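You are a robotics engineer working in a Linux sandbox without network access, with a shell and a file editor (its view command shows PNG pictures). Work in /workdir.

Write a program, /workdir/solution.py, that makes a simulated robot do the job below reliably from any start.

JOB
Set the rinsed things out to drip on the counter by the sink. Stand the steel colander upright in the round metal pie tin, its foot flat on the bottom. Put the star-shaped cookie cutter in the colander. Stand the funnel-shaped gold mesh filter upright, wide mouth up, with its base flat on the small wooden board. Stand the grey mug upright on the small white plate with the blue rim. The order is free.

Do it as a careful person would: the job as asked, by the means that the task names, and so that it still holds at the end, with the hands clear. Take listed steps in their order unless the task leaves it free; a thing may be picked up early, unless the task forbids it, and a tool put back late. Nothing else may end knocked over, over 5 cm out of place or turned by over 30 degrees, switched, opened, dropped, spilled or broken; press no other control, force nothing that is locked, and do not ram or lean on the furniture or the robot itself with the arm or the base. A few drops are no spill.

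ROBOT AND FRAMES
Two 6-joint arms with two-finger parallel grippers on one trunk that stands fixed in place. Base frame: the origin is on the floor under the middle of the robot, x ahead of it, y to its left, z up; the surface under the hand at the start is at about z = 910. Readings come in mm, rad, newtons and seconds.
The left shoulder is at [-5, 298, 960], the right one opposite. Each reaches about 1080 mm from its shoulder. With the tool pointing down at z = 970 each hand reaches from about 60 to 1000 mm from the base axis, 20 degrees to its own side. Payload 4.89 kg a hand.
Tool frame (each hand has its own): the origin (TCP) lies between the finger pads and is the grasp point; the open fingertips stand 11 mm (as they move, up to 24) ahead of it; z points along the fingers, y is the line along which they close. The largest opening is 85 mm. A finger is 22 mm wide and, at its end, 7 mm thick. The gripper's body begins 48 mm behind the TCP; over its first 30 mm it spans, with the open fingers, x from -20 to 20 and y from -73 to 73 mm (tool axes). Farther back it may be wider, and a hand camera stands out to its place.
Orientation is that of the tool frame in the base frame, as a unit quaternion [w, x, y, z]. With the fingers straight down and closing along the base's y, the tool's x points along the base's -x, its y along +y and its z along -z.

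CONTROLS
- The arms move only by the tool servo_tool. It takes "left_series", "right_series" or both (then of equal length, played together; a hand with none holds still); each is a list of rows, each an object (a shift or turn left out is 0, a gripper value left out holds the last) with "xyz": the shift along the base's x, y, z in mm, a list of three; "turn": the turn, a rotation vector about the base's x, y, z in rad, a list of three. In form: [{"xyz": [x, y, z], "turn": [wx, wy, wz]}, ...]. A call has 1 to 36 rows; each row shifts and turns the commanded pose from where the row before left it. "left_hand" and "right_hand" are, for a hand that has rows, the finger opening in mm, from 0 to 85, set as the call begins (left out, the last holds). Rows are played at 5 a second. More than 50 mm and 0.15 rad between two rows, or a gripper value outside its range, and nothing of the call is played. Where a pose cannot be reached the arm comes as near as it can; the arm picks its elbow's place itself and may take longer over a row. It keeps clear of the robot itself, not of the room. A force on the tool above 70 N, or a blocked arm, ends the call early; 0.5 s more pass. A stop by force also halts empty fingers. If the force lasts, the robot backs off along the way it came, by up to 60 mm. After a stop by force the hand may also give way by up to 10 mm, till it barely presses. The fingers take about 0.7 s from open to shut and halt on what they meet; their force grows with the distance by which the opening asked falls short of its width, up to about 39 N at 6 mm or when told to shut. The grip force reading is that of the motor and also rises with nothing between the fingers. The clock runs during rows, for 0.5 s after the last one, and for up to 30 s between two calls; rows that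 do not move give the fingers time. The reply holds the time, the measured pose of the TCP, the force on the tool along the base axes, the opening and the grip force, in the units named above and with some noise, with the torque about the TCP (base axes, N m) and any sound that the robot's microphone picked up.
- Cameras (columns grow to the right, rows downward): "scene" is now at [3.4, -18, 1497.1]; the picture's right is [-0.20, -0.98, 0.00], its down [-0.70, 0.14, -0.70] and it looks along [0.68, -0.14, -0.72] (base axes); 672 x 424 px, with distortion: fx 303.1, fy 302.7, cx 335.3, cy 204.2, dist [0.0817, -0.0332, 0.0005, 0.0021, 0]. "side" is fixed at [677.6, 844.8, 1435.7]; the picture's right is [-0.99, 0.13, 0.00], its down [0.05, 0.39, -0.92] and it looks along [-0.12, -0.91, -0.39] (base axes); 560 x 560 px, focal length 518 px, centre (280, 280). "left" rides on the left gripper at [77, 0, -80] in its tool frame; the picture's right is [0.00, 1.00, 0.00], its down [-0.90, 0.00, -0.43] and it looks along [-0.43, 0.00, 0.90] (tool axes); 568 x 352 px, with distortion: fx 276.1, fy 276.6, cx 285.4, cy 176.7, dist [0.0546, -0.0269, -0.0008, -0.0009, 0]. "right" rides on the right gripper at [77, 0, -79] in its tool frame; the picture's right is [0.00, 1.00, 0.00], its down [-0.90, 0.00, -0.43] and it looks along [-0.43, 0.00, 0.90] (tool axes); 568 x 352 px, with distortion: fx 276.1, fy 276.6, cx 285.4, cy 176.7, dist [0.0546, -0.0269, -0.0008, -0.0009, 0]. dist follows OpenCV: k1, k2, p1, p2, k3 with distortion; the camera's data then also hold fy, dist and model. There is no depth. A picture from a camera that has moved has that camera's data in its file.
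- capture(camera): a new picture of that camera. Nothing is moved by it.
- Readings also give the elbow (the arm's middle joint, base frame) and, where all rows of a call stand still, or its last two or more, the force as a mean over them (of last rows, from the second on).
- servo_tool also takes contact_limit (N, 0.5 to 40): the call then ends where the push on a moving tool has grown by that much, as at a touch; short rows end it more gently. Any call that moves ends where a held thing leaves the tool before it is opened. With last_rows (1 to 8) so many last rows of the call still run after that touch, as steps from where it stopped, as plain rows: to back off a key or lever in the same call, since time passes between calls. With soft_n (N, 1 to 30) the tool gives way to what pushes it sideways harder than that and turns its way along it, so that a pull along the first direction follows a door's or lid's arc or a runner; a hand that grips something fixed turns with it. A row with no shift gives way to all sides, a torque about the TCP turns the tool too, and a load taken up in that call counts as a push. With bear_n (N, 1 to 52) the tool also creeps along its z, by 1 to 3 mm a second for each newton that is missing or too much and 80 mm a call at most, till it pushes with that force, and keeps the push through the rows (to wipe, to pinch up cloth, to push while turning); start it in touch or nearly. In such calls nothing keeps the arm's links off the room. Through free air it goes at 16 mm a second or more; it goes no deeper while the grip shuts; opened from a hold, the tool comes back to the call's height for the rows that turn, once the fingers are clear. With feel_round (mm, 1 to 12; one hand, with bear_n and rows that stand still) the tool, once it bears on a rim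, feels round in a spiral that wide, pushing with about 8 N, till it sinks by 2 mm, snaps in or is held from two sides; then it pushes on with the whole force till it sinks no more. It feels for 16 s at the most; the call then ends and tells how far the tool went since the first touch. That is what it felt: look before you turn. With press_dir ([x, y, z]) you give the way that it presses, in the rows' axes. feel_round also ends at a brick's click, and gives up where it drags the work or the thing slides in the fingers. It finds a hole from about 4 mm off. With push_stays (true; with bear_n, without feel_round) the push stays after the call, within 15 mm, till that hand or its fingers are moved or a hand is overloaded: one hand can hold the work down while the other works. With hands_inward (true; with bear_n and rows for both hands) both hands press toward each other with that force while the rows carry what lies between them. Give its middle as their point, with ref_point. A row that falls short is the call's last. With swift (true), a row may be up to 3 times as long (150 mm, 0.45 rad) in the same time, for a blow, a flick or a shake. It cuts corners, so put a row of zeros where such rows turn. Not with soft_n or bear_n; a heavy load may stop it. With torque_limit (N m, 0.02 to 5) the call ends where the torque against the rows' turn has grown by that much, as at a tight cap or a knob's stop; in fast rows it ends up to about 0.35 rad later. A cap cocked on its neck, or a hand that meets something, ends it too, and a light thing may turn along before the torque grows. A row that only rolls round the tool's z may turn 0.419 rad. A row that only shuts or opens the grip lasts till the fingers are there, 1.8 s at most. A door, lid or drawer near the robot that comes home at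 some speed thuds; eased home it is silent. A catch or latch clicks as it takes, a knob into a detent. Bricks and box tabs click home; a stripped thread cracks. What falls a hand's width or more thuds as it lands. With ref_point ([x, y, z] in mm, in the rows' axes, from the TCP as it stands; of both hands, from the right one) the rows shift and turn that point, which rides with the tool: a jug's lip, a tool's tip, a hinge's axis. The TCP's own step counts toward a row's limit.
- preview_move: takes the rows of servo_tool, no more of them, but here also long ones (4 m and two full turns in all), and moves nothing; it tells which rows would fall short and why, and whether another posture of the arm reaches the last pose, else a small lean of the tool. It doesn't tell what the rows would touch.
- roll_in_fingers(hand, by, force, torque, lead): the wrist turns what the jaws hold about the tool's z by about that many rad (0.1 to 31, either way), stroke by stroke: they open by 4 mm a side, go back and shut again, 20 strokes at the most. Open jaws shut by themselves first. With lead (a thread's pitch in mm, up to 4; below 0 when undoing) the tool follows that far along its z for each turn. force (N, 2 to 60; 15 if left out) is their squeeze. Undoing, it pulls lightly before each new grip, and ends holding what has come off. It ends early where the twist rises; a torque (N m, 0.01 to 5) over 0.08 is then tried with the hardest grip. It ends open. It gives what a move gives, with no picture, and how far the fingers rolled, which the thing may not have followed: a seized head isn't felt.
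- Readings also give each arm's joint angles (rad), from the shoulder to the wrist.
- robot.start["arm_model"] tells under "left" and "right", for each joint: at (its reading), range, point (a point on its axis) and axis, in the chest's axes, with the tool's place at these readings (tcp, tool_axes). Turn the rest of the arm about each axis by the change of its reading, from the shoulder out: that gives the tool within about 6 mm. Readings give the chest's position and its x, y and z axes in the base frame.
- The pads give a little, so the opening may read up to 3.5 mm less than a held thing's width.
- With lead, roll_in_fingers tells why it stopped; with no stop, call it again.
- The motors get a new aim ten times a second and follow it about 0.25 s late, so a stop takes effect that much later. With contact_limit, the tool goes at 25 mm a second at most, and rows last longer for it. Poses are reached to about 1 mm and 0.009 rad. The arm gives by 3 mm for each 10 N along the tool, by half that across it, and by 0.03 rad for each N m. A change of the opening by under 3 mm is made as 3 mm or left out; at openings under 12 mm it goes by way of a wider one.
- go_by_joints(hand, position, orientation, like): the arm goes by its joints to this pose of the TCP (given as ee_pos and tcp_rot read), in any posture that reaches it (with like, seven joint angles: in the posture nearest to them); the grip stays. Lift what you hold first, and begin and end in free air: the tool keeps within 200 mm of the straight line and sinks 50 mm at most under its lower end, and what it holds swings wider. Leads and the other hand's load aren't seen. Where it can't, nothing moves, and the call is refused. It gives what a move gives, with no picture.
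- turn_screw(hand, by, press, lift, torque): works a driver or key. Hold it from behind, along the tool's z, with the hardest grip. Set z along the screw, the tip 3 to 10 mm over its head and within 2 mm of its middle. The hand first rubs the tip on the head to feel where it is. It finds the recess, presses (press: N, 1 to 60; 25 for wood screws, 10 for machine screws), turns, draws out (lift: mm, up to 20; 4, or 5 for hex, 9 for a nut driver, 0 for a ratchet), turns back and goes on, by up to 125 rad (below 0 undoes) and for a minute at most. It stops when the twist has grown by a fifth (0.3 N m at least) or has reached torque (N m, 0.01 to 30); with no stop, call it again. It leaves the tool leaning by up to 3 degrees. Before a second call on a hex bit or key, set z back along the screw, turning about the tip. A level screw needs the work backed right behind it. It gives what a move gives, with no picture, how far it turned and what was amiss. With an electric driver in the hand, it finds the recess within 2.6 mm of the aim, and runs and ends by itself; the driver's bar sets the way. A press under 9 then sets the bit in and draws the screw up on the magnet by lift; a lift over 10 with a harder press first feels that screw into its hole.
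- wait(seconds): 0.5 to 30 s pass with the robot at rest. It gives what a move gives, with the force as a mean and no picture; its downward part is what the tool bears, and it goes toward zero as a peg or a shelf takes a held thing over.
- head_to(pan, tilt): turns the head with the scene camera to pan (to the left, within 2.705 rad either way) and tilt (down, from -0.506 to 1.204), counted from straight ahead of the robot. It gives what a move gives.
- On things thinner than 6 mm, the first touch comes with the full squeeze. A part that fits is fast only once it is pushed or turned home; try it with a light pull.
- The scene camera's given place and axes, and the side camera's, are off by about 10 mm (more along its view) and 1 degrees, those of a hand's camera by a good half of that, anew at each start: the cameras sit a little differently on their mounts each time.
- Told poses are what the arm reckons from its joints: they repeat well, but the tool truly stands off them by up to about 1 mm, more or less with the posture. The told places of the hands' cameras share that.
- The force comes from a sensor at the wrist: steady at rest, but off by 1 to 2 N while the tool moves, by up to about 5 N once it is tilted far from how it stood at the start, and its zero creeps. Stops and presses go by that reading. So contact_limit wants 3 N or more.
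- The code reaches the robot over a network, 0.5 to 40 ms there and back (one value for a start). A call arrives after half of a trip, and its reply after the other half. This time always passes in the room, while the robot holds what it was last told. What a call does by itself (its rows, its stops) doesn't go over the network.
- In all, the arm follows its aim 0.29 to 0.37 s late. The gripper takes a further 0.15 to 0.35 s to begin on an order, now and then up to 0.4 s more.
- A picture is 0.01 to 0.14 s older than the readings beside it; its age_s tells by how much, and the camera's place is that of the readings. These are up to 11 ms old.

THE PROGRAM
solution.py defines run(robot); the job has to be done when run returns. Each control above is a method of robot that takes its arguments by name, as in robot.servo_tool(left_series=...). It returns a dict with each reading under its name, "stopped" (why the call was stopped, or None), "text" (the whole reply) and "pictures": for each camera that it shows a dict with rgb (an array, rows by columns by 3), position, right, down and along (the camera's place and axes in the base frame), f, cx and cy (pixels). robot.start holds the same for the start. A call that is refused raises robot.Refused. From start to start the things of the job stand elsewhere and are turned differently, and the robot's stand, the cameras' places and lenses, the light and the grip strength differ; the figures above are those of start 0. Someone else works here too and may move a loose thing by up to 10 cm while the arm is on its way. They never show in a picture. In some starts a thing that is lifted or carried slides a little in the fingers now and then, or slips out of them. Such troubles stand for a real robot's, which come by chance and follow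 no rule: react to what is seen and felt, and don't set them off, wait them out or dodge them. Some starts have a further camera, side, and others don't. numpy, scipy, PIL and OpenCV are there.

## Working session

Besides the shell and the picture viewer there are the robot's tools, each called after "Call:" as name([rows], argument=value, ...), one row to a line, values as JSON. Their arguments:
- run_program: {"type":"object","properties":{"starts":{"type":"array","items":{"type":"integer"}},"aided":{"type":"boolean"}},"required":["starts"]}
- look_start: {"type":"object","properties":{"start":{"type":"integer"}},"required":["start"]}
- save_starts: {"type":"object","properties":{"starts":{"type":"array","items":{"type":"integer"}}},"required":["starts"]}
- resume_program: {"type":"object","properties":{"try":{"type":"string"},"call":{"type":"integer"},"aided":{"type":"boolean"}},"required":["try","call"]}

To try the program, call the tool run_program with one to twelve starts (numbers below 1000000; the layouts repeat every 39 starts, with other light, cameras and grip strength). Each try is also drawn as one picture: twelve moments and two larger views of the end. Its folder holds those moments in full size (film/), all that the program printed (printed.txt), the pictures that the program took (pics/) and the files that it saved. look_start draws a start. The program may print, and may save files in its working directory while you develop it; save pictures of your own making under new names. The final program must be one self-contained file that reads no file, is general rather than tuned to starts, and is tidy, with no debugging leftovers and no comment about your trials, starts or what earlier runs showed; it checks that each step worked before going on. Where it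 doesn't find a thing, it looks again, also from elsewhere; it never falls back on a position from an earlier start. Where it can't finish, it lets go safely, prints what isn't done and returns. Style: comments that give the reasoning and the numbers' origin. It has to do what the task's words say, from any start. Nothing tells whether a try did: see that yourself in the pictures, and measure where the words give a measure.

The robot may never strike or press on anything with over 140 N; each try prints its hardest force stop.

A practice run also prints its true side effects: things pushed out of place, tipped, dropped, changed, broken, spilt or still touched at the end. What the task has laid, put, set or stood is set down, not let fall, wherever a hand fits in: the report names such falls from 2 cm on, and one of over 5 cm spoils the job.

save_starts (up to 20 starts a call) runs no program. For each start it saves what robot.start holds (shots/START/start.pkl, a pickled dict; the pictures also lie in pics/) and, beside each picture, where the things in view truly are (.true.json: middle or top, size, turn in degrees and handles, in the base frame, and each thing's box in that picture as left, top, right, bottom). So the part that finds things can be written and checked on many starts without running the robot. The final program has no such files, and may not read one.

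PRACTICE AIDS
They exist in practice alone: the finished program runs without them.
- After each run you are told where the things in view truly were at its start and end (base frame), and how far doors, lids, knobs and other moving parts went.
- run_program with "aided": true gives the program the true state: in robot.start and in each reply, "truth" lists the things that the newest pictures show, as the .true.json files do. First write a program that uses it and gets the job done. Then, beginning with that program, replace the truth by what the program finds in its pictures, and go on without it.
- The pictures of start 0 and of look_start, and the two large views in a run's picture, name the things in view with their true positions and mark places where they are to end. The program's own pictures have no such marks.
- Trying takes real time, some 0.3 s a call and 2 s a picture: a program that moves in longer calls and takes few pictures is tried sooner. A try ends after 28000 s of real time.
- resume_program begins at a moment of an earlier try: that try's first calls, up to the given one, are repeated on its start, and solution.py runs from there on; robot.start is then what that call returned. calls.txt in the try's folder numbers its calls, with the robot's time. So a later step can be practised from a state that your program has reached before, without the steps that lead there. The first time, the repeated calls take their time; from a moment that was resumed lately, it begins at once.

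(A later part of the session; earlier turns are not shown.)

Call:
run_program(starts=[0,1,5,6,7,13,18,19,22,27], aided=true)

```text
start 0: the program ran to its end; ended at 231 s after 122 calls; force stops 0; side effects: none; picture: runs/025_start0/film.png
truly, at the start (base frame, mm): mesh filter cone middle [720.0, -169.0, 945.0], turned -91.0 degrees; small board middle [754.0, -344.0, 916.0], turned 67.0 degrees; colander middle [445.0, -13.0, 972.0], turned 51.0 degrees; pie tin middle [490.0, -370.0, 927.0], turned -90.0 degrees; star cookie cutter middle [780.0, -504.0, 920.0], turned 143.0 degrees; grey mug middle [859.0, 283.0, 969.0], turned -103.0 degrees; side plate middle [792.0, 7.0, 918.0], turned -109.0 degrees
truly, at the end (base frame, mm): mesh filter cone middle [720.0, -169.0, 945.0], turned -91.0 degrees; small board middle [754.0, -344.0, 916.0], turned 67.0 degrees; colander middle [445.0, -13.0, 972.0], turned 51.0 degrees; pie tin middle [490.0, -370.0, 927.0], turned -90.0 degrees; star cookie cutter middle [442.0, -12.0, 942.0], turned 137.0 degrees; grey mug middle [859.0, 283.0, 969.0], turned -103.0 degrees; side plate middle [792.0, 7.0, 918.0], turned -109.0 degrees; dishwasher dial middle [322.0, -385.0, 762.0], turned to -0.0 degrees (shut 0.0, open 210.0)
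truly, parts that move: dishwasher dial turns from 0 (shut) to 210 (open) degrees: -0 at the start, -0 to -0 on the way, -0 at the end; faucet spout turns from 0 (shut) to 95 (open) degrees: 0 at the start, 0 to 0 on the way, 0 at the end; cold tap turns from 0 (shut) to 80 (open) degrees: 0 at the start, 0 to 0 on the way, 0 at the end; hot tap turns from 0 (shut) to 80 (open) degrees: 0 at the start, 0 to 0 on the way, 0 at the end; sink light switch turns from -18 (shut) to 18 (open) degrees: -18 at the start, -18 to -18 on the way, -18 at the end; disposal switch turns from -18 (shut) to 18 (open) degrees: -18 at the start, -18 to -18 on the way, -18 at the end; dishwasher start button slides from 0 (shut) to 2 (open) mm: -0 at the start, -0 to -0 on the way, -0 at the end; microwave door turns from 0 (shut) to 100 (open) degrees: 0 at the start, 0 to 0 on the way, 0 at the end
HARNESS: to [495. -12. 910.]
  to counter: slant 45 up w52/76 room 24
HARNESS: at [495. -13. 910.] t 112.5
  to counter: slant 50 up w52/76 room 7
  to counter: slant 40 up w52/76 room 20
  to colander: slant 30 up w52/76 room 28

start 1: the program ran to its end; ended at 135 s after 57 calls; force stops 0; side effects: none; picture: runs/025_start1/film.png
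truly, at the start (base frame, mm): mesh filter cone middle [856.0, -306.0, 945.0], turned 20.0 degrees; small board middle [871.0, -542.0, 916.0], turned 162.0 degrees; colander middle [523.0, -27.0, 972.0], turned -175.0 degrees; pie tin middle [514.0, -350.0, 927.0], turned 170.0 degrees; star cookie cutter middle [691.0, -344.0, 920.0], turned 168.0 degrees; grey mug middle [894.0, 218.0, 969.0], turned 110.0 degrees; side plate middle [810.0, 17.0, 918.0], turned 35.0 degrees
truly, at the end (base frame, mm): mesh filter cone middle [856.0, -306.0, 945.0], turned 20.0 degrees; small board middle [871.0, -542.0, 916.0], turned 162.0 degrees; colander middle [523.0, -27.0, 972.0], turned -175.0 degrees; pie tin middle [514.0, -350.0, 927.0], turned 170.0 degrees; star cookie cutter middle [520.0, -28.0, 942.0], turned 168.0 degrees; grey mug middle [894.0, 218.0, 969.0], turned 110.0 degrees; side plate middle [810.0, 17.0, 918.0], turned 35.0 degrees; dishwasher dial middle [372.0, -385.0, 762.0], turned to -0.0 degrees (shut 0.0, open 210.0)
truly, parts that move: dishwasher dial turns from 0 (shut) to 210 (open) degrees: -0 at the start, -0 to -0 on the way, -0 at the end; faucet spout turns from 0 (shut) to 95 (open) degrees: 0 at the start, 0 to 0 on the way, 0 at the end; cold tap turns from 0 (shut) to 80 (open) degrees: 0 at the start, 0 to 0 on the way, 0 at the end; hot tap turns from 0 (shut) to 80 (open) degrees: 0 at the start, 0 to 0 on the way, 0 at the end; sink light switch turns from -18 (shut) to 18 (open) degrees: -18 at the start, -18 to -18 on the way, -18 at the end; disposal switch turns from -18 (shut) to 18 (open) degrees: -18 at the start, -18 to -18 on the way, -18 at the end; dishwasher start button slides from 0 (shut) to 2 (open) mm: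 -0 at the start, -0 to -0 on the way, -0 at the end; microwave door turns from 0 (shut) to 100 (open) degrees: 0 at the start, 0 to 0 on the way, 0 at the end
HARNESS: to [205. -50. 910.]
  to counter: slant 15 down w52/76 room 28
HARNESS: the cutter is not seen where it should be
HARNESS: at [322. 258. 909.] t 75.8
  to colander: slant 15 up w52/76 room 28

start 5: the program ran to its end; ended at 147 s after 69 calls; force stops 0; side effects: none; picture: runs/025_start5/film.png
truly, at the start (base frame, mm): mesh filter cone middle [750.0, -220.0, 945.0], turned -90.0 degrees; small board middle [790.0, -460.0, 916.0], turned 97.0 degrees; colander middle [502.0, -53.0, 972.0], turned 118.0 degrees; pie tin middle [459.0, -478.0, 927.0], turned -175.0 degrees; star cookie cutter middle [862.0, -588.0, 920.0], turned 19.0 degrees; grey mug middle [894.0, 181.0, 969.0], turned 110.0 degrees; side plate middle [871.0, -53.0, 918.0], turned -178.0 degrees
truly, at the end (base frame, mm): mesh filter cone middle [750.0, -220.0, 945.0], turned -90.0 degrees; small board middle [790.0, -460.0, 916.0], turned 97.0 degrees; colander middle [502.0, -52.0, 972.0], turned 118.0 degrees; pie tin middle [459.0, -478.0, 927.0], turned -175.0 degrees; star cookie cutter middle [506.0, -51.0, 942.0], turned 20.0 degrees; grey mug middle [894.0, 181.0, 969.0], turned 110.0 degrees; side plate middle [871.0, -53.0, 918.0], turned -178.0 degrees; dishwasher dial middle [372.0, -435.0, 762.0], turned to 0.0 degrees (shut 0.0, open 210.0)
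truly, parts that move: dishwasher dial turns from 0 (shut) to 210 (open) degrees: 0 at the start, 0 to 0 on the way, 0 at the end; faucet spout turns from 0 (shut) to 95 (open) degrees: 0 at the start, 0 to 0 on the way, 0 at the end; cold tap turns from 0 (shut) to 80 (open) degrees: 0 at the start, 0 to 0 on the way, 0 at the end; hot tap turns from 0 (shut) to 80 (open) degrees: 0 at the start, 0 to 0 on the way, 0 at the end; sink light switch turns from -18 (shut) to 18 (open) degrees: -18 at the start, -18 to -18 on the way, -18 at the end; disposal switch turns from -18 (shut) to 18 (open) degrees: -18 at the start, -18 to -18 on the way, -18 at the end; dishwasher start button slides from 0 (shut) to 2 (open) mm: -0 at the start, -0 to -0 on the way, -0 at the end; microwave door turns from 0 (shut) to 100 (open) degrees: 0 at the start, 0 to 0 on the way, 0 at the end
HARNESS: to [434. -43. 910.]
  to counter: slant 40 up w52/62 room 19
HARNESS: the cutter is not seen where it should be
HARNESS: at [489.  67. 910.] t 61.2
  to colander: slant 30 up w52/76 room 12

start 6: the program ran to its end; ended at 175 s after 99 calls; force stops 0; side effects: none; picture: runs/025_start6/film.png
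truly, at the start (base frame, mm): mesh filter cone middle [750.0, -170.0, 945.0], turned -90.0 degrees; small board middle [820.0, -362.0, 916.0], turned -60.0 degrees; colander middle [500.0, -35.0, 972.0], turned 110.0 degrees; pie tin middle [525.0, -362.0, 927.0], turned 14.0 degrees; star cookie cutter middle [640.0, -533.0, 920.0], turned -90.0 degrees; grey mug middle [895.0, 280.0, 969.0], turned -140.0 degrees; side plate middle [789.0, 33.0, 918.0], turned -112.0 degrees
truly, at the end (base frame, mm): mesh filter cone middle [750.0, -170.0, 945.0], turned -90.0 degrees; small board middle [820.0, -362.0, 916.0], turned -60.0 degrees; colander middle [499.0, -33.0, 972.0], turned 111.0 degrees; pie tin middle [525.0, -362.0, 927.0], turned 14.0 degrees; star cookie cutter middle [499.0, -37.0, 942.0], turned -101.0 degrees; grey mug middle [895.0, 280.0, 969.0], turned -140.0 degrees; side plate middle [789.0, 33.0, 918.0], turned -112.0 degrees; dishwasher dial middle [372.0, -385.0, 762.0], turned to 0.0 degrees (shut 0.0, open 210.0)
truly, parts that move: dishwasher dial turns from 0 (shut) to 210 (open) degrees: 0 at the start, 0 to 0 on the way, 0 at the end; faucet spout turns from 0 (shut) to 95 (open) degrees: 0 at the start, 0 to 0 on the way, 0 at the end; cold tap turns from 0 (shut) to 80 (open) degrees: 0 at the start, 0 to 0 on the way, 0 at the end; hot tap turns from 0 (shut) to 80 (open) degrees: 0 at the start, 0 to 0 on the way, 0 at the end; sink light switch turns from -18 (shut) to 18 (open) degrees: -18 at the start, -18 to -18 on the way, -18 at the end; disposal switch turns from -18 (shut) to 18 (open) degrees: -18 at the start, -18 to -18 on the way, -18 at the end; dishwasher start button slides from 0 (shut) to 2 (open) mm: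 -0 at the start, -0 to -0 on the way, -0 at the end; microwave door turns from 0 (shut) to 100 (open) degrees: 0 at the start, 0 to 0 on the way, 0 at the end
HARNESS: to [462. -21. 910.]
  to counter: slant 45 up w52/76 room 21
HARNESS: at [463. -20. 910.] t 81.8
  to counter: slant 45 up w52/76 room 10
  to colander: slant 30 up w52/76 room 15
the cutter is not seen where it should be; looking again

start 7: the program ran to its end; ended at 143 s after 57 calls; force stops 0; side effects: none; picture: runs/025_start7/film.png
truly, at the start (base frame, mm): mesh filter cone middle [771.0, -570.0, 945.0], turned -80.0 degrees; small board middle [700.0, -770.0, 916.0], turned 0.0 degrees; colander middle [464.0, -466.0, 972.0], turned 171.0 degrees; pie tin middle [490.0, -770.0, 927.0], turned -90.0 degrees; star cookie cutter middle [686.0, -949.0, 920.0], turned -161.0 degrees; grey mug middle [845.0, -104.0, 969.0], turned -180.0 degrees; side plate middle [820.0, -331.0, 918.0], turned 77.0 degrees; glass cabinet left door middle [624.0, -474.0, 1677.0], turned to 0.0 degrees (shut 0.0, open 105.0); faucet spout middle [789.0, 111.0, 1135.0], turned to 0.0 degrees (shut 0.0, open 95.0)
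truly, at the end (base frame, mm): mesh filter cone middle [771.0, -570.0, 945.0], turned -80.0 degrees; small board middle [700.0, -770.0, 916.0], turned 0.0 degrees; colander middle [464.0, -466.0, 972.0], turned 171.0 degrees; pie tin middle [490.0, -770.0, 927.0], turned -90.0 degrees; star cookie cutter middle [462.0, -465.0, 942.0], turned -175.0 degrees; grey mug middle [845.0, -104.0, 969.0], turned -180.0 degrees; side plate middle [820.0, -331.0, 918.0], turned 77.0 degrees; dishwasher start button middle [331.0, -400.0, 775.0], slid to -0.0 (shut 0.0, open 2.0); round griddle middle [596.0, 391.0, 866.0], turned -90.0 degrees
truly, parts that move: glass cabinet left door turns from 0 (shut) to 105 (open) degrees: 0 at the start, 0 to 0 on the way, 0 at the end; faucet spout turns from 0 (shut) to 95 (open) degrees: 0 at the start, 0 to 0 on the way, 0 at the end; dishwasher start button slides from 0 (shut) to 2 (open) mm: -0 at the start, -0 to -0 on the way, -0 at the end; cold tap turns from 0 (shut) to 80 (open) degrees: 0 at the start, 0 to 0 on the way, 0 at the end; sink light switch turns from -18 (shut) to 18 (open) degrees: -18 at the start, -18 to -18 on the way, -18 at the end; disposal switch turns from -18 (shut) to 18 (open) degrees: -18 at the start, -18 to -18 on the way, -18 at the end; microwave door turns from 0 (shut) to 100 (open) degrees: 0 at the start, 0 to 0 on the way, 0 at the end; dishwasher dial turns from 0 (shut) to 210 (open) degrees: -0 at the start, -0 to -0 on the way, -0 at the end
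HARNESS: to [402. -28. 910.]
  to counter: slant 40 up w52/76 room 24
HARNESS: the cutter is not seen where it should be
HARNESS: at [368.  58. 910.] t 86.2
  to colander: slant 30 up w52/76 room 28
the cutter is not seen where it should be; looking again

start 13: the program ran to its end; ended at 133 s after 62 calls; force stops 0; side effects: none; picture: runs/025_start13/film.png
truly, at the start (base frame, mm): mesh filter cone middle [700.0, -220.0, 945.0], turned -90.0 degrees; small board middle [831.0, -525.0, 916.0], turned -177.0 degrees; colander middle [448.0, -42.0, 972.0], turned -94.0 degrees; pie tin middle [489.0, -477.0, 927.0], turned 177.0 degrees; star cookie cutter middle [676.0, -594.0, 920.0], turned -151.0 degrees; grey mug middle [844.0, 181.0, 969.0], turned 110.0 degrees; side plate middle [753.0, -28.0, 918.0], turned 24.0 degrees
truly, at the end (base frame, mm): mesh filter cone middle [700.0, -220.0, 945.0], turned -90.0 degrees; small board middle [831.0, -525.0, 916.0], turned -177.0 degrees; colander middle [448.0, -42.0, 972.0], turned -94.0 degrees; pie tin middle [489.0, -477.0, 927.0], turned 177.0 degrees; star cookie cutter middle [446.0, -45.0, 942.0], turned -150.0 degrees; grey mug middle [844.0, 181.0, 969.0], turned 110.0 degrees; side plate middle [753.0, -28.0, 918.0], turned 24.0 degrees; dishwasher dial middle [322.0, -435.0, 762.0], turned to -0.0 degrees (shut 0.0, open 210.0)
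truly, parts that move: dishwasher dial turns from 0 (shut) to 210 (open) degrees: -0 at the start, -0 to -0 on the way, -0 at the end; faucet spout turns from 0 (shut) to 95 (open) degrees: 0 at the start, 0 to 0 on the way, 0 at the end; cold tap turns from 0 (shut) to 80 (open) degrees: 0 at the start, 0 to 0 on the way, 0 at the end; hot tap turns from 0 (shut) to 80 (open) degrees: 0 at the start, 0 to 0 on the way, 0 at the end; sink light switch turns from -18 (shut) to 18 (open) degrees: -18 at the start, -18 to -18 on the way, -18 at the end; disposal switch turns from -18 (shut) to 18 (open) degrees: -18 at the start, -18 to -18 on the way, -18 at the end; dishwasher start button slides from 0 (shut) to 2 (open) mm: -0 at the start, -0 to -0 on the way, -0 at the end; microwave door turns from 0 (shut) to 100 (open) degrees: 0 at the start, 0 to 0 on the way, 0 at the end
HARNESS: to [462. -59. 910.]
  to counter: slant 55 up w52/76 room 7
HARNESS: the cutter is not seen where it should be
HARNESS: at [356.  60. 910.] t 75.8
  to colander: slant 30 up w52/76 room 28

start 18: the program ran to its end; ended at 131 s after 69 calls; force stops 0; side effects: none; picture: runs/025_start18/film.png
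truly, at the start (base frame, mm): mesh filter cone middle [708.0, -153.0, 945.0], turned -177.0 degrees; small board middle [807.0, -309.0, 916.0], turned 90.0 degrees; colander middle [440.0, -5.0, 972.0], turned -90.0 degrees; pie tin middle [490.0, -370.0, 927.0], turned -90.0 degrees; star cookie cutter middle [785.0, -543.0, 920.0], turned -165.0 degrees; grey mug middle [847.0, 267.0, 969.0], turned -1.0 degrees; side plate middle [823.0, 28.0, 918.0], turned 102.0 degrees
truly, at the end (base frame, mm): mesh filter cone middle [708.0, -153.0, 945.0], turned -177.0 degrees; small board middle [807.0, -309.0, 916.0], turned 90.0 degrees; colander middle [439.0, -4.0, 972.0], turned -90.0 degrees; pie tin middle [490.0, -370.0, 927.0], turned -90.0 degrees; star cookie cutter middle [436.0, -5.0, 942.0], turned -147.0 degrees; grey mug middle [847.0, 267.0, 969.0], turned -1.0 degrees; side plate middle [823.0, 28.0, 918.0], turned 102.0 degrees; dishwasher dial middle [322.0, -385.0, 762.0], turned to -0.0 degrees (shut 0.0, open 210.0)
truly, parts that move: dishwasher dial turns from 0 (shut) to 210 (open) degrees: -0 at the start, -0 to -0 on the way, -0 at the end; faucet spout turns from 0 (shut) to 95 (open) degrees: 0 at the start, 0 to 0 on the way, 0 at the end; cold tap turns from 0 (shut) to 80 (open) degrees: 0 at the start, 0 to 0 on the way, 0 at the end; hot tap turns from 0 (shut) to 80 (open) degrees: 0 at the start, 0 to 0 on the way, 0 at the end; sink light switch turns from -18 (shut) to 18 (open) degrees: -18 at the start, -18 to -18 on the way, -18 at the end; disposal switch turns from -18 (shut) to 18 (open) degrees: -18 at the start, -18 to -18 on the way, -18 at the end; dishwasher start button slides from 0 (shut) to 2 (open) mm: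 -0 at the start, -0 to -0 on the way, -0 at the end; microwave door turns from 0 (shut) to 100 (open) degrees: 0 at the start, 0 to 0 on the way, 0 at the end
HARNESS: to [435.  17. 910.]
  to counter: slant 40 up w52/76 room 27
HARNESS: at [434.  17. 910.] t 75.2
  to colander: slant 30 up w52/76 room 8

start 19: the program ran to its end; ended at 158 s after 92 calls; force stops 0; side effects: none; picture: runs/025_start19/film.png
truly, at the start (base frame, mm): mesh filter cone middle [736.0, -141.0, 945.0], turned 2.0 degrees; small board middle [771.0, -404.0, 916.0], turned -154.0 degrees; colander middle [415.0, -11.0, 972.0], turned 110.0 degrees; pie tin middle [364.0, -352.0, 927.0], turned 64.0 degrees; star cookie cutter middle [505.0, -547.0, 920.0], turned -82.0 degrees; grey mug middle [793.0, 240.0, 969.0], turned -120.0 degrees; side plate middle [766.0, 12.0, 918.0], turned -1.0 degrees
truly, at the end (base frame, mm): mesh filter cone middle [736.0, -141.0, 945.0], turned 2.0 degrees; small board middle [771.0, -404.0, 916.0], turned -154.0 degrees; colander middle [414.0, -10.0, 972.0], turned 110.0 degrees; pie tin middle [364.0, -352.0, 927.0], turned 64.0 degrees; star cookie cutter middle [415.0, -14.0, 942.0], turned -88.0 degrees; grey mug middle [793.0, 240.0, 969.0], turned -120.0 degrees; side plate middle [766.0, 12.0, 918.0], turned -1.0 degrees; dishwasher dial middle [272.0, -385.0, 762.0], turned to -0.0 degrees (shut 0.0, open 210.0); microwave door middle [463.0, -754.0, 1051.0], turned to 0.0 degrees (shut 0.0, open 100.0)
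truly, parts that move: dishwasher dial turns from 0 (shut) to 210 (open) degrees: -0 at the start, -0 to -0 on the way, -0 at the end; microwave door turns from 0 (shut) to 100 (open) degrees: 0 at the start, 0 to 0 on the way, 0 at the end; faucet spout turns from 0 (shut) to 95 (open) degrees: 0 at the start, 0 to 0 on the way, 0 at the end; cold tap turns from 0 (shut) to 80 (open) degrees: 0 at the start, 0 to 0 on the way, 0 at the end; hot tap turns from 0 (shut) to 80 (open) degrees: 0 at the start, 0 to 0 on the way, 0 at the end; sink light switch turns from -18 (shut) to 18 (open) degrees: -18 at the start, -18 to -18 on the way, -18 at the end; disposal switch turns from -18 (shut) to 18 (open) degrees: -18 at the start, -18 to -18 on the way, -18 at the end; dishwasher start button slides from 0 (shut) to 2 (open) mm: -0 at the start, -0 to -0 on the way, -0 at the end
HARNESS: to [444. -46. 910.]
  to counter: slant 50 up w52/76 room 26
HARNESS: at [444. -45. 910.] t 68.3
  to counter: slant 45 up w52/62 room 7
  to colander: slant 30 up w52/76 room 13

start 22: the program ran to its end; ended at 172 s after 93 calls; force stops 0; side effects: none; picture: runs/025_start22/film.png
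truly, at the start (base frame, mm): mesh filter cone middle [685.0, -145.0, 945.0], turned -174.0 degrees; small board middle [678.0, -497.0, 916.0], turned 177.0 degrees; colander middle [454.0, 34.0, 972.0], turned -98.0 degrees; pie tin middle [448.0, -435.0, 927.0], turned 121.0 degrees; star cookie cutter middle [829.0, -481.0, 920.0], turned 35.0 degrees; grey mug middle [844.0, 224.0, 969.0], turned 110.0 degrees; side plate middle [778.0, 22.0, 918.0], turned -2.0 degrees
truly, at the end (base frame, mm): mesh filter cone middle [685.0, -145.0, 945.0], turned -174.0 degrees; small board middle [678.0, -497.0, 916.0], turned 177.0 degrees; colander middle [453.0, 34.0, 972.0], turned -97.0 degrees; pie tin middle [478.0, -493.0, 927.0], turned 123.0 degrees; star cookie cutter middle [454.0, 38.0, 942.0], turned 83.0 degrees; grey mug middle [844.0, 224.0, 969.0], turned 110.0 degrees; side plate middle [778.0, 22.0, 918.0], turned -2.0 degrees; dishwasher dial middle [322.0, -385.0, 762.0], turned to -0.0 degrees (shut 0.0, open 210.0)
truly, parts that move: dishwasher dial turns from 0 (shut) to 210 (open) degrees: -0 at the start, -0 to -0 on the way, -0 at the end; faucet spout turns from 0 (shut) to 95 (open) degrees: 0 at the start, 0 to 0 on the way, 0 at the end; cold tap turns from 0 (shut) to 80 (open) degrees: 0 at the start, 0 to 0 on the way, 0 at the end; hot tap turns from 0 (shut) to 80 (open) degrees: 0 at the start, 0 to 0 on the way, 0 at the end; sink light switch turns from -18 (shut) to 18 (open) degrees: -18 at the start, -18 to -18 on the way, -18 at the end; disposal switch turns from -18 (shut) to 18 (open) degrees: -18 at the start, -18 to -18 on the way, -18 at the end; dishwasher start button slides from 0 (shut) to 2 (open) mm: -0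 at the start, -0 to -0 on the way, -0 at the end; microwave door turns from 0 (shut) to 100 (open) degrees: 0 at the start, 0 to 0 on the way, 0 at the end
HARNESS: to [516.  13. 910.]
  to counter: slant 40 up w52/76 room 24
HARNESS: at [518.  13. 910.] t 74.9
  to counter: slant 40 up w52/76 room 5
  to colander: slant 30 up w52/76 room 28

start 27: the program ran to its end; ended at 144 s after 59 calls; force stops 0; side effects: none; picture: runs/025_start27/film.png
truly, at the start (base frame, mm): mesh filter cone middle [889.0, -364.0, 945.0], turned -76.0 degrees; small board middle [750.0, -420.0, 916.0], turned 0.0 degrees; colander middle [558.0, -76.0, 972.0], turned 105.0 degrees; pie tin middle [444.0, -588.0, 927.0], turned 87.0 degrees; star cookie cutter middle [788.0, -590.0, 920.0], turned 81.0 degrees; grey mug middle [894.0, 171.0, 969.0], turned 110.0 degrees; side plate middle [868.0, -73.0, 918.0], turned -7.0 degrees
truly, at the end (base frame, mm): mesh filter cone middle [889.0, -364.0, 945.0], turned -76.0 degrees; small board middle [750.0, -420.0, 916.0], turned 0.0 degrees; colander middle [558.0, -76.0, 972.0], turned 105.0 degrees; pie tin middle [444.0, -588.0, 927.0], turned 87.0 degrees; star cookie cutter middle [559.0, -74.0, 942.0], turned 81.0 degrees; grey mug middle [894.0, 171.0, 969.0], turned 110.0 degrees; side plate middle [868.0, -73.0, 918.0], turned -7.0 degrees; dishwasher dial middle [372.0, -435.0, 762.0], turned to -0.0 degrees (shut 0.0, open 210.0)
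truly, parts that move: dishwasher dial turns from 0 (shut) to 210 (open) degrees: -0 at the start, -0 to -0 on the way, -0 at the end; faucet spout turns from 0 (shut) to 95 (open) degrees: 0 at the start, 0 to 0 on the way, 0 at the end; cold tap turns from 0 (shut) to 80 (open) degrees: 0 at the start, 0 to 0 on the way, 0 at the end; sink light switch turns from -18 (shut) to 18 (open) degrees: -18 at the start, -18 to -18 on the way, -18 at the end; disposal switch turns from -18 (shut) to 18 (open) degrees: -18 at the start, -18 to -18 on the way, -18 at the end; dishwasher start button slides from 0 (shut) to 2 (open) mm: -0 at the start, -0 to -0 on the way, -0 at the end; microwave door turns from 0 (shut) to 100 (open) degrees: 0 at the start, 0 to 0 on the way, 0 at the end; microwave turntable turns from 0 (shut) to 90 (open) degrees: 0 at the start, 0 to 0 on the way, 0 at the end
HARNESS: to [424. -35. 910.]
  to counter: slant 40 up w52/76 room 27
HARNESS: the cutter is not seen where it should be
HARNESS: at [417.  59. 909.] t 73.8
  to colander: slant 30 up w52/76 room 11
```

```bash
cd /workdir; ls runs | tail -15; wc -l dev/parts/*; for s in 1 5 7 13 27; do echo == $s; grep "confirm cutter" runs/025_start$s/trace.txt | cut -c1-250; done
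```

```text
024_start2
024_start5
024_start6
024_start7
024_start9
025_start0
025_start1
025_start13
025_start18
025_start19
025_start22
025_start27
025_start5
025_start6
025_start7
   106 dev/parts/p0_head.py
   100 dev/parts/p1_arm.py
   382 dev/parts/p2_world.py
   251 dev/parts/p3_see.py
   300 dev/parts/p4_find.py
   414 dev/parts/p5_plan.py
   102 dev/parts/p6_rig.py
   341 dev/parts/p7_eyes.py
   306 dev/parts/p8_job.py
  2302 total
== 1
#21 p8 confirm cutter 2.02 at [694.7, -345.4, 909.2] yaw 24 lean 0.0 err [3.7, -1.4, -0.8] true yaw 168 tilt 0
#23 p9 confirm cutter 0.69 at [695.3, -345.4, 909.4] yaw 24 lean 0.0 err [4.3, -1.4, -0.6] true yaw 168 tilt 0
#33 p11 confirm cutter 1.67 at [693.3, -346.4, 910.1] yaw 25 lean 0.0 err [2.3, -2.4, 0.1] true yaw 168 tilt 0
#36 p12 confirm cutter 2.06 at [693.3, -346.3, 910.2] yaw 24 lean 0.0 err [2.3, -2.3, 0.2] true yaw 168 tilt 0
#55 p20 confirm cutter 1.55 at [522.2, -29.9, 932.4] yaw 24 lean 0.0 err [2.2, -1.9, 0.4] true yaw 168 tilt 0
== 5
#23 p9 confirm cutter 1.07 at [859.3, -587.9, 910.1] yaw 16 lean 0.0 err [-2.7, 0.1, 0.1] true yaw 19 tilt 0
#25 p10 confirm cutter 0.34 at [858.3, -589.9, 910.1] yaw 18 lean 0.0 err [-3.7, -1.9, 0.1] true yaw 19 tilt 0
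#37 p12 confirm cutter 1.24 at [858.9, -589.1, 910.0] yaw 20 lean 0.0 err [-3.1, -1.1, 0.0] true yaw 19 tilt 0
#40 p13 confirm cutter 0.86 at [858.6, -589.4, 910.1] yaw 20 lean 0.0 err [-3.4, -1.4, 0.1] true yaw 19 tilt 0
#67 p25 confirm cutter 1.04 at [502.8, -52.4, 932.6] yaw 19 lean 0.0 err [-3.2, -1.4, 0.6] true yaw 20 tilt 0
== 7
#20 p8 confirm cutter 1.32 at [690.5, -947.2, 909.9] yaw 55 lean 0.0 err [4.5, 1.8, -0.1] true yaw -161 tilt 0
#22 p9 confirm cutter 0.96 at [690.3, -946.9, 909.9] yaw 56 lean 0.0 err [4.3, 2.1, -0.1] true yaw -161 tilt 0
#31 p11 confirm cutter 1.01 at [689.0, -947.9, 910.0] yaw 55 lean 0.0 err [3.0, 1.1, 0.0] true yaw -161 tilt 0
#33 p12 confirm cutter 0.83 at [689.7, -947.3, 910.0] yaw 56 lean 0.0 err [3.7, 1.7, 0.0] true yaw -161 tilt 0
#54 p21 confirm cutter 0.97 at [465.2, -464.2, 933.2] yaw 41 lean 0.0 err [3.2, 0.8, 1.2] true yaw -175 tilt 0
== 13
#25 p9 confirm cutter 2.33 at [678.8, -592.9, 909.6] yaw 65 lean 0.0 err [2.8, 1.1, -0.4] true yaw -151 tilt 0
#27 p10 confirm cutter 0.00 at [678.5, -592.6, 909.7] yaw 65 lean 0.0 err [2.5, 1.4, -0.3] true yaw -151 tilt 0
#35 p12 confirm cutter 1.72 at [678.9, -592.8, 909.9] yaw 65 lean 0.0 err [2.9, 1.2, -0.1] true yaw -151 tilt 0
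#37 p13 confirm cutter 2.10 at [678.4, -592.6, 909.9] yaw 65 lean 0.0 err [2.4, 1.4, -0.1] true yaw -151 tilt 0
#60 p23 confirm cutter 1.45 at [448.0, -43.9, 932.3] yaw 66 lean 0.0 err [2.0, 1.1, 0.3] true yaw -150 tilt 0
== 27
#22 p8 confirm cutter 0.00 at [787.9, -598.9, 909.5] yaw -24 lean 0.0 err [34.9, 49.1, -0.5] true yaw 81 tilt 0
#30 p10 confirm cutter 1.79 at [752.2, -652.2, 909.8] yaw 9 lean 0.0 err [-0.8, -4.2, -0.2] true yaw 81 tilt 0
#32 p11 confirm cutter 1.55 at [752.1, -652.3, 909.8] yaw 8 lean 0.0 err [-0.9, -4.3, -0.2] true yaw 81 tilt 0
#57 p22 confirm cutter 1.35 at [558.5, -77.6, 932.2] yaw 9 lean 0.0 err [-0.5, -3.6, 0.2] true yaw 81 tilt 0
```

```bash
cd /workdir/dev; cat parts/p7_eyes.py
```

```text
# ---------------------------------------------------------------- looking

# Spots (kitchen frame) whose pictures, from 300 mm, cover the counter and the sink's ledge.
SURVEY = [(520, 860), (470, 540), (170, 600), (170, 200), (440, 170)]
SECOND_SURVEY = [(310, 330), (310, 30), (310, 700), (500, 340), (90, 400), (520, 760)]
WORK_AREA = (10, 600, -120, 1000)
NEARBY = 150.0               # a thing that was moved or has fallen is first sought this far round
ON_MOUNT = (3, 3, 7, .011, .011, .011)    # how far a camera may be off its told pose
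# How far a load may stray from a guess: x, y, z and the turns about the pads' middle.
FIRM, LOOSE = (.5, .5, .5, .003, .01, .003), (2, 1.5, 3, .1, .1, .05)
ASKEW = rad(2.5)             # leans are seen to 1 degree


def unsure(thing, where, turning=()):
    """The unknown pose of a thing that keeps its level; a round outline tells no yaw."""
    return Unknown(where, (6, 6, 0.5, 0, 0, 0.15 * (thing.name in (*YAWS, *turning))))


class Eyes:
    """Keeps the world's poses up to date from the hand cameras."""

    def __init__(self, rig, world):
        self.rig, self.world = rig, world
        self.mounts = {hand: Unknown(np.eye(4), ON_MOUNT) for hand in INWARD}
        self.pads = []       # sightings of the pads, which tie each camera to its fingers
        self.vouched = set()  # things that were missed in a close look, yet had not moved

    def snap(self, hand):
        """A new picture, with the robot's own parts masked out."""
        view = View(self.rig.picture(hand), self.mounts[hand],
                    self.rig.tool(hand), self.rig.width(hand))
        self.mask_robot(view, hand)
        return view

    def mask_robot(self, view, hand):
        """Block out the fingers of the hand that took a picture, and the other arm."""
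        fingers, mask = hand_balls(view.width), 0 * view.blocked
        fingers = fingers[fingers[:, 0] < 40]
        view.paint_balls(mask, apply(view.tool, fingers[:, :3]), fingers[:, 3])
        for other in INWARD.keys() - {hand}:
            view.paint_balls(mask, *arm_balls(other, *self.world.arms[other])[1:])
        view.blocked = cv2.dilate(mask, np.ones((5, 5)))

    def mask(self, view, height, but=()):
        """What hides a level in a view: the robot, and the things that stand higher."""
        mask = view.blocked.copy()
        for thing in self.world.known():
            points = apply(thing.pose, thing.hull * [1.06, 1.06, 1.02])
            if thing not in but and points[:, 2].max() > height + 2:
                points[:, 2] = np.maximum(points[:, 2], height)
                view.paint_hull(mask, apply(inv(view.pose), points))
                view.paint_balls(mask, apply(thing.pose, thing.handles), [8.0] * len(thing.handles))
        return mask

    def find_kitchen(self):
        """Place the kitchen before any arm moves, since the wall cabinet hangs at hand height."""
        views = [self.snap(hand) for hand in INWARD]
        for view, hand in zip(views, INWARD):
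            fit_mount(view)
            self.pads.append(Sighting(view, Unknown(view.tool), pad_outline(view.width),
                                      0 * view.blocked))
            self.mask_robot(view, hand)
        yaws, total = rad(np.arange(-10, 11, 2)), 0      # the robot faces the counter
        for view in views + [View(self.rig.picture("scene"), Unknown(np.eye(4)))]:
            chart = Chart([view], self.mask, np.eye(4), (0, 1200, -1500, 1200), 5.0)
            # The cameras disagree by up to 15 mm.
            total = total + ndimage.maximum_filter(chart.search(KITCHEN_OUTLINE, 0, yaws), (1, 7, 7))
        _, self.world.kitchen = chart.peaks(ndimage.gaussian_filter(total, (0.7, 1.5, 1.5)), 0, yaws)[0]
        self.adjust(views, (16, 12, 10, 8, 6, 5, 4))
        return views

    def adjust(self, views, reaches):
        """Fit the kitchen, the things found so far and the cameras' mounts to all pictures."""
        kitchen = Unknown(self.world.kitchen, (15, 15, 0, 0, 0, .03))
        things = {thing: unsure(thing, thing.pose) for thing in self.world.known()}
        sightings = [Sighting(view, kitchen, KITCHEN_OUTLINE, self.mask(view, COUNTER))
                     for view in views]
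        for thing, unknown in things.items():
            sightings += self.sightings(thing, unknown, views)
        fit(sightings + self.pads, [kitchen, *things.values(), *self.mounts.values()], reaches)
        self.world.kitchen = kitchen.pose
        for thing, unknown in things.items():
            thing.pose = unknown.pose

    def sightings(self, thing, unknown, views, outline=None):
        """A thing's outline in each view, with all masked that may stand before it."""
        outline = outline or OUTLINES[thing.name]
        top = apply(unknown.pose, outline.points)[:, 2].mean()
        but = [thing, self.world.holder(thing, unknown.pose[:3, 3])]
        return [Sighting(view, unknown, outline, self.mask(view, top, but)) for view in views]

    def search(self, thing, views, area):
        """The likeliest upright poses of a thing in an area of the kitchen: one for each level."""
        world, outline, poses = self.world, OUTLINES[thing.name], []
        yaws = YAWS.get(thing.name, [0.0])
        for holder, ground, within in world.levels(thing):
            limits = np.c_[area, within]
            limits = np.r_[limits[0].max(), limits[1].min(), limits[2].max(), limits[3].min()]
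            if (limits[::2] >= limits[1::2]).any():
                continue
            chart = Chart(views, lambda view, height: self.mask(view, height, [thing, holder]),
                          world.kitchen, limits + (thing.radius + 8) * np.array([-1, 1, -1, 1]))
            allowed = world.over(limits, chart.places) & world.free_for(thing, chart.places, holder)
            poses += chart.peaks(allowed * chart.search(outline, ground, yaws), ground, yaws, 5)
        return sorted(poses, key=lambda peak: -peak[0])[:6]

    def believe(self, thing, sightings, credible, into=True):
        """How far over its threshold (1) the credit for a thing is; into, if one sees into it."""
        score = credit(sightings) / credible[thing.name]
        holder = self.world.holder(thing, sightings[0].what.pose[:3, 3])
        if thing.name == "cutter" and into and holder is not self.world.things["colander"]:
            return min(score, darkness(sightings) / 0.3)     # so small an outline also fits clutter
        return score

    def find(self, thing, views, area=WORK_AREA, least=1.0):
        """Search an area for a thing; where it is found, it gets that pose."""
        found = []
        for _, guess in self.search(thing, views, area):
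            unknown = unsure(thing, guess)
            sightings = self.sightings(thing, unknown, views)
            fit(sightings, [unknown])
            found.append((self.believe(thing, sightings, CREDIBLE), unknown.pose))
        score, where = max(found, key=lambda one: one[0], default=(0, None))
        self.note("find", thing, score, where)
        if score >= least:
            self.adopt(thing, where, views)
        return score >= least

    def find_askew(self, thing, views, place):
        """Search round a place for a thing in any attitude; this takes pictures from three sides."""
        but, found = [thing, *self.world.holders(thing)], []

        def refine(guess):
            unknown = Unknown(guess, (6, 6, 6, .12, .12, 0.15 * (thing.name in YAWS)))
            for reaches in (np.array([1.6, 1.3, 1]) * (2 + thing.radius / 25), (3, 2.5, 2, 2)):
                sightings = [Sighting(view, unknown, close_outline(thing, unknown.pose, view, False),
                                      self.mask(view, guess[2, 3] + thing.height / 2, but))
                             for view in views]
                fit(sightings, [unknown], reaches)
            found.append((credit(sightings, doubt=1) / CREDIBLE_ASKEW[thing.name], unknown.pose))
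            return max(found, key=lambda one: one[0])

        guesses = askew_guesses(thing, views, lambda view, height: self.mask(view, height, but),
                                place, NEARBY)
        for guess in guesses[:20]:
            score, where = refine(guess)
        rim = pose(thing.height * UP)
        for _ in range(20):              # a fit may have caught the wrong edge of the rim
            shake = pose(3 * dice.normal(size=3), turn(4 / thing.radius * dice.normal(size=3)))
            score, where = refine(where @ rim @ shake @ inv(rim))
        self.note("askew", thing, score, where)
        if score < 1 or lean(where) < ASKEW:     # an upright thing is placed better by the plain search
            area = self.around(place, NEARBY) if score < 1 else self.around(where[:3, 3], 10)
            if self.find(thing, views, area):
                return True
        if score >= 1:
            self.adopt(thing, where, views)
        return score >= 1

    def adopt(self, thing, where, views):
        """Give a thing the pose at which it was found."""
        self.vouched.discard(thing)
        if thing.pose is None:
            thing.pose = where
        elif thing in self.world.doubted and apart(thing.pose, where)[0] < 8:
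            self.vouched.add(thing)
        if thing.name not in YAWS:
            where = where @ pose(axes=yawed(heading(thing.pose) - heading(where)))
        if thing.name == "cutter":
            thing.rest = thing.resting(yawed(-heading(where)) @ where[:3, :3])
        self.world.move(thing, where)
        self.world.doubted.discard(thing)
        self.turn_to_handle(thing, views)

    def turn_to_handle(self, thing, views):
        """Turn a round thing to where its handles are seen; tells whether that is plain."""
        if thing.name not in HANDLES:
            return True
        sightings = self.sightings(thing, Unknown(thing.pose), views, HANDLES[thing.name])
        for sighting in sightings:
            sighting.view.paint_hull(sighting.mask, apply(
                inv(sighting.view.pose) @ thing.pose, ring(thing.radius + 1, thing.height)))
        yaws = rad(np.arange(0, 360 if thing.name == "mug" else 180, 2))
        turns = pose(axes=yawed(yaws))
        scores = sum(trust(s) * s.view.match(s.outline, thing.pose @ turns, s.mask)[0]
                     for s in sightings) / len(HANDLES[thing.name].points)
        thing.pose = thing.pose @ turns[scores.argmax()]
        self.note("handle", thing, scores.max() - np.roll(scores, -scores.argmax())[12:-12].max(), thing.pose)
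        # Plain means: clearly better than any yaw that is over 24 degrees away.
        return scores.max() > np.roll(scores, -scores.argmax())[12:-12].max() + 0.12

    def confirm(self, thing, view):
        """Whether a thing stands within 6 mm of where it is thought to; corrects its place.

        One picture tells little about a lean or a height, so these are kept.
        """
        spot, upright = pose(thing.pose[:3, 3], yawed(heading(thing.pose))), lean(thing.pose) < ASKEW
        attitude, unknown = inv(spot) @ thing.pose, unsure(thing, spot, ["mug"] * bool(upright))
        sightings = self.sightings(thing, unknown, [view],
                                   close_outline(thing, thing.pose, view).moved(attitude))
        if thing.name == "cutter":       # its points are too close together for a plain fit
            near = np.arange(-5, 5.1, 1)
            settle(sightings, changes(near, near, [0], [0], [0], rad(np.arange(-32, 33, 8))))
        else:
            fit(sightings, [unknown], (6, 5, 4, 3, 2.5, 2, 2))
        # From less than 30 degrees up, the cutter's near wall hides its inside.
        high = unit(view.pose[:3, 3] - thing.place)[2] > 0.5
        score = self.believe(thing, sightings, CREDIBLE_CLOSE, upright and high)
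        if thing.name == "board":        # moved along its length, it would still show its long edges
            slid = changes([0], np.arange(-NUDGE, NUDGE + 1, 4), [0], [0], [0], [0])
            score *= credit(sightings, slid).max() < 1.25 * credit(sightings)
        self.note("confirm", thing, score, unknown.pose @ attitude)
        if score < 1:
            return thing in self.vouched
        thing.pose = unknown.pose @ attitude
        return True

    def follow_load(self, load, view):
        """Find how the load has sagged, slid or swung in the fingers; tells whether it is seen."""
        thing, pinch = load.thing, view.tool @ pose(14 * UP)
        held, down = inv(pinch) @ view.tool @ load.in_hand, -pinch[2, :3]
        # It slides in the plane of the pads, and its weight turns it about the pinch.
        slides, sags = unit(down * [1, 0, 1]), unit(np.cross(held[:3, 3], down))
        slips = [pinch @ pose(slide * slides, turn(rad(sag) * sags)) for slide in range(0, 36, 7)
                 for sag in range(0, 20 if thing.name == "colander" else 10, 5)]
        score, where = 1.0, pinch @ held         # the pads hide the cutter
        if thing.name == "colander":
            share, where = track_holes(thing, *load.sight, view, slips @ held)
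            score = share / 0.22                 # chance makes up to 0.18 of the holes agree
        elif thing.name != "cutter":
            score = 0.0
            for slip, play in [(pinch, FIRM), *((slip, LOOSE) for slip in slips)]:
                unknown = Unknown(slip, play)
                for reaches in ((8, 6, 5, 4), (3, 2, 2)):
                    outline = close_outline(thing, unknown.pose @ held, view).moved(held)
                    sightings = [Sighting(view, unknown, outline, view.blocked)]
                    fit(sightings, [unknown], reaches)
                # Fingers and shadows cost a held outline nearly half its credit.  A change
                # has to be borne out better than none, and the more so the larger it is.
                borne = (credit(sightings) / (0.55 * CREDIBLE[thing.name]) - 0.1 * (play is LOOSE)
                         - dot(np.array(apart(unknown.pose, pinch)), [1 / 50, 2]))
                if borne > score:
                    score, where = borne, unknown.pose @ held
        self.note("load", thing, score, where)
        if score >= 1:
            load.in_hand, load.sight = inv(view.tool) @ where, (view, where)
        self.world.move(thing, view.tool @ load.in_hand)
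        return score >= 1

    def around(self, place, reach):
        """The area of the kitchen within reach of a place."""
        x, y, _ = self.world.in_kitchen(place)
        return x - reach, x + reach, y - reach, y + reach

    def look_at(self, point, distance=300, slant=0.0, not_from=()):
        """A picture of a point, by the hand that gets the best view that is not a known one."""
        eyes = [view.pose[:3, 3] for view in not_from]
        options = {hand: plan_look(self.world, hand, point, distance, slant, eyes) for hand in INWARD}
        hand = max(options, key=lambda hand: options[hand][0])
        if not np.isfinite(options[hand][0]):
            raise Trouble("no hand can get a view")
        self.rig.go(hand, options[hand][1])
        return self.snap(hand)

    def look_closely(self, thing):
        """A near picture, at a slant that shows the cutter's wall or the tin under the colander."""
        return self.look_at(thing.place + thing.height / 2 * UP, 185 + 0.7 * thing.radius,
                            rad(42 if thing.name == "colander" else 22))

    def spots(self, places):
        """Points to look at, at the things' middle height over these places of the kitchen."""
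        return apply(self.world.kitchen, np.array([(x, y, COUNTER + 30) for x, y in places]))

    def find_all(self, views):
        """Search for all that is still missing; tells whether everything is found."""
        things = [self.world.things[name] for name in OUTLINES]
        # Likely finds are good enough to set the cameras' mounts right; then they have to be plain.
        likely = [thing for thing in things
                  if thing.pose is None and self.find(thing, views, least=0.8)]
        self.adjust(views, (4, 3, 2.5, 2, 2))
        for thing in likely:
            score = self.believe(thing, self.sightings(thing, Unknown(thing.pose), views), CREDIBLE)
            self.note("plain", thing, score, thing.pose)
            if score < 1:
                thing.pose = None
        return all(thing.pose is not None for thing in things)

    def survey(self):
        """Find the kitchen and the things, with more pictures if some are missing."""
        views = self.find_kitchen()
        for spot in self.spots(SURVEY):
            with contextlib.suppress(Trouble):
                views.append(self.look_at(spot))
        self.adjust(views, (8, 6, 5, 4, 3))
        for spot in self.spots(SECOND_SURVEY):
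            if self.find_all(views):
                break
            with contextlib.suppress(Trouble):
                views.append(self.look_at(spot, not_from=views))
        else:
            self.find_all(views)
        self.world.surveyed = True
        self.world.doubted = {thing for thing in self.world.things.values() if thing.pose is None}
        for thing in self.world.known():
            self.make_sure_of_handle(thing, views)

    def make_sure_of_handle(self, thing, views):
        """Take up to two more pictures where it is not plain which way a handle points."""
        for _ in range(2):
            if self.turn_to_handle(thing, views):
                return
            views = views + [self.look_at(thing.place + thing.height * UP, 220, not_from=views)]
        self.turn_to_handle(thing, views)

    def seek(self, thing, place):
        """Look round a place for a thing, from up to three sides; tells whether it is found."""
        views, world = [], self.world
        for distance in (300, 230, 300):
            with contextlib.suppress(Trouble):
                views.append(self.look_at(place, distance, rad(22), views))
                if thing not in world.astray and self.find(thing, views, self.around(place, NEARBY)):
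                    break
        else:
            if not (views and thing.name in GOALS and self.find_askew(thing, views, place)):
                return False
        self.make_sure_of_handle(thing, views)
        for holder in world.holders(thing):      # its fall may have pushed what it hit
            if thing in world.astray and holder.covers(thing.place, holder.radius + thing.radius):
                self.find(holder, views, self.around(holder.place, 40))
        return True

    def hunt(self, thing):
        """Look for a thing where it was last seen, then everywhere."""
        last = [] if thing.pose is None else [thing.place + thing.height / 2 * UP]
        if not any(self.seek(thing, place) for place in [*last, *self.spots(SURVEY + SECOND_SURVEY)]):
            raise Stuck(f"the {thing.name} is nowhere to be seen")

    def note(self, *what):
        pass
```

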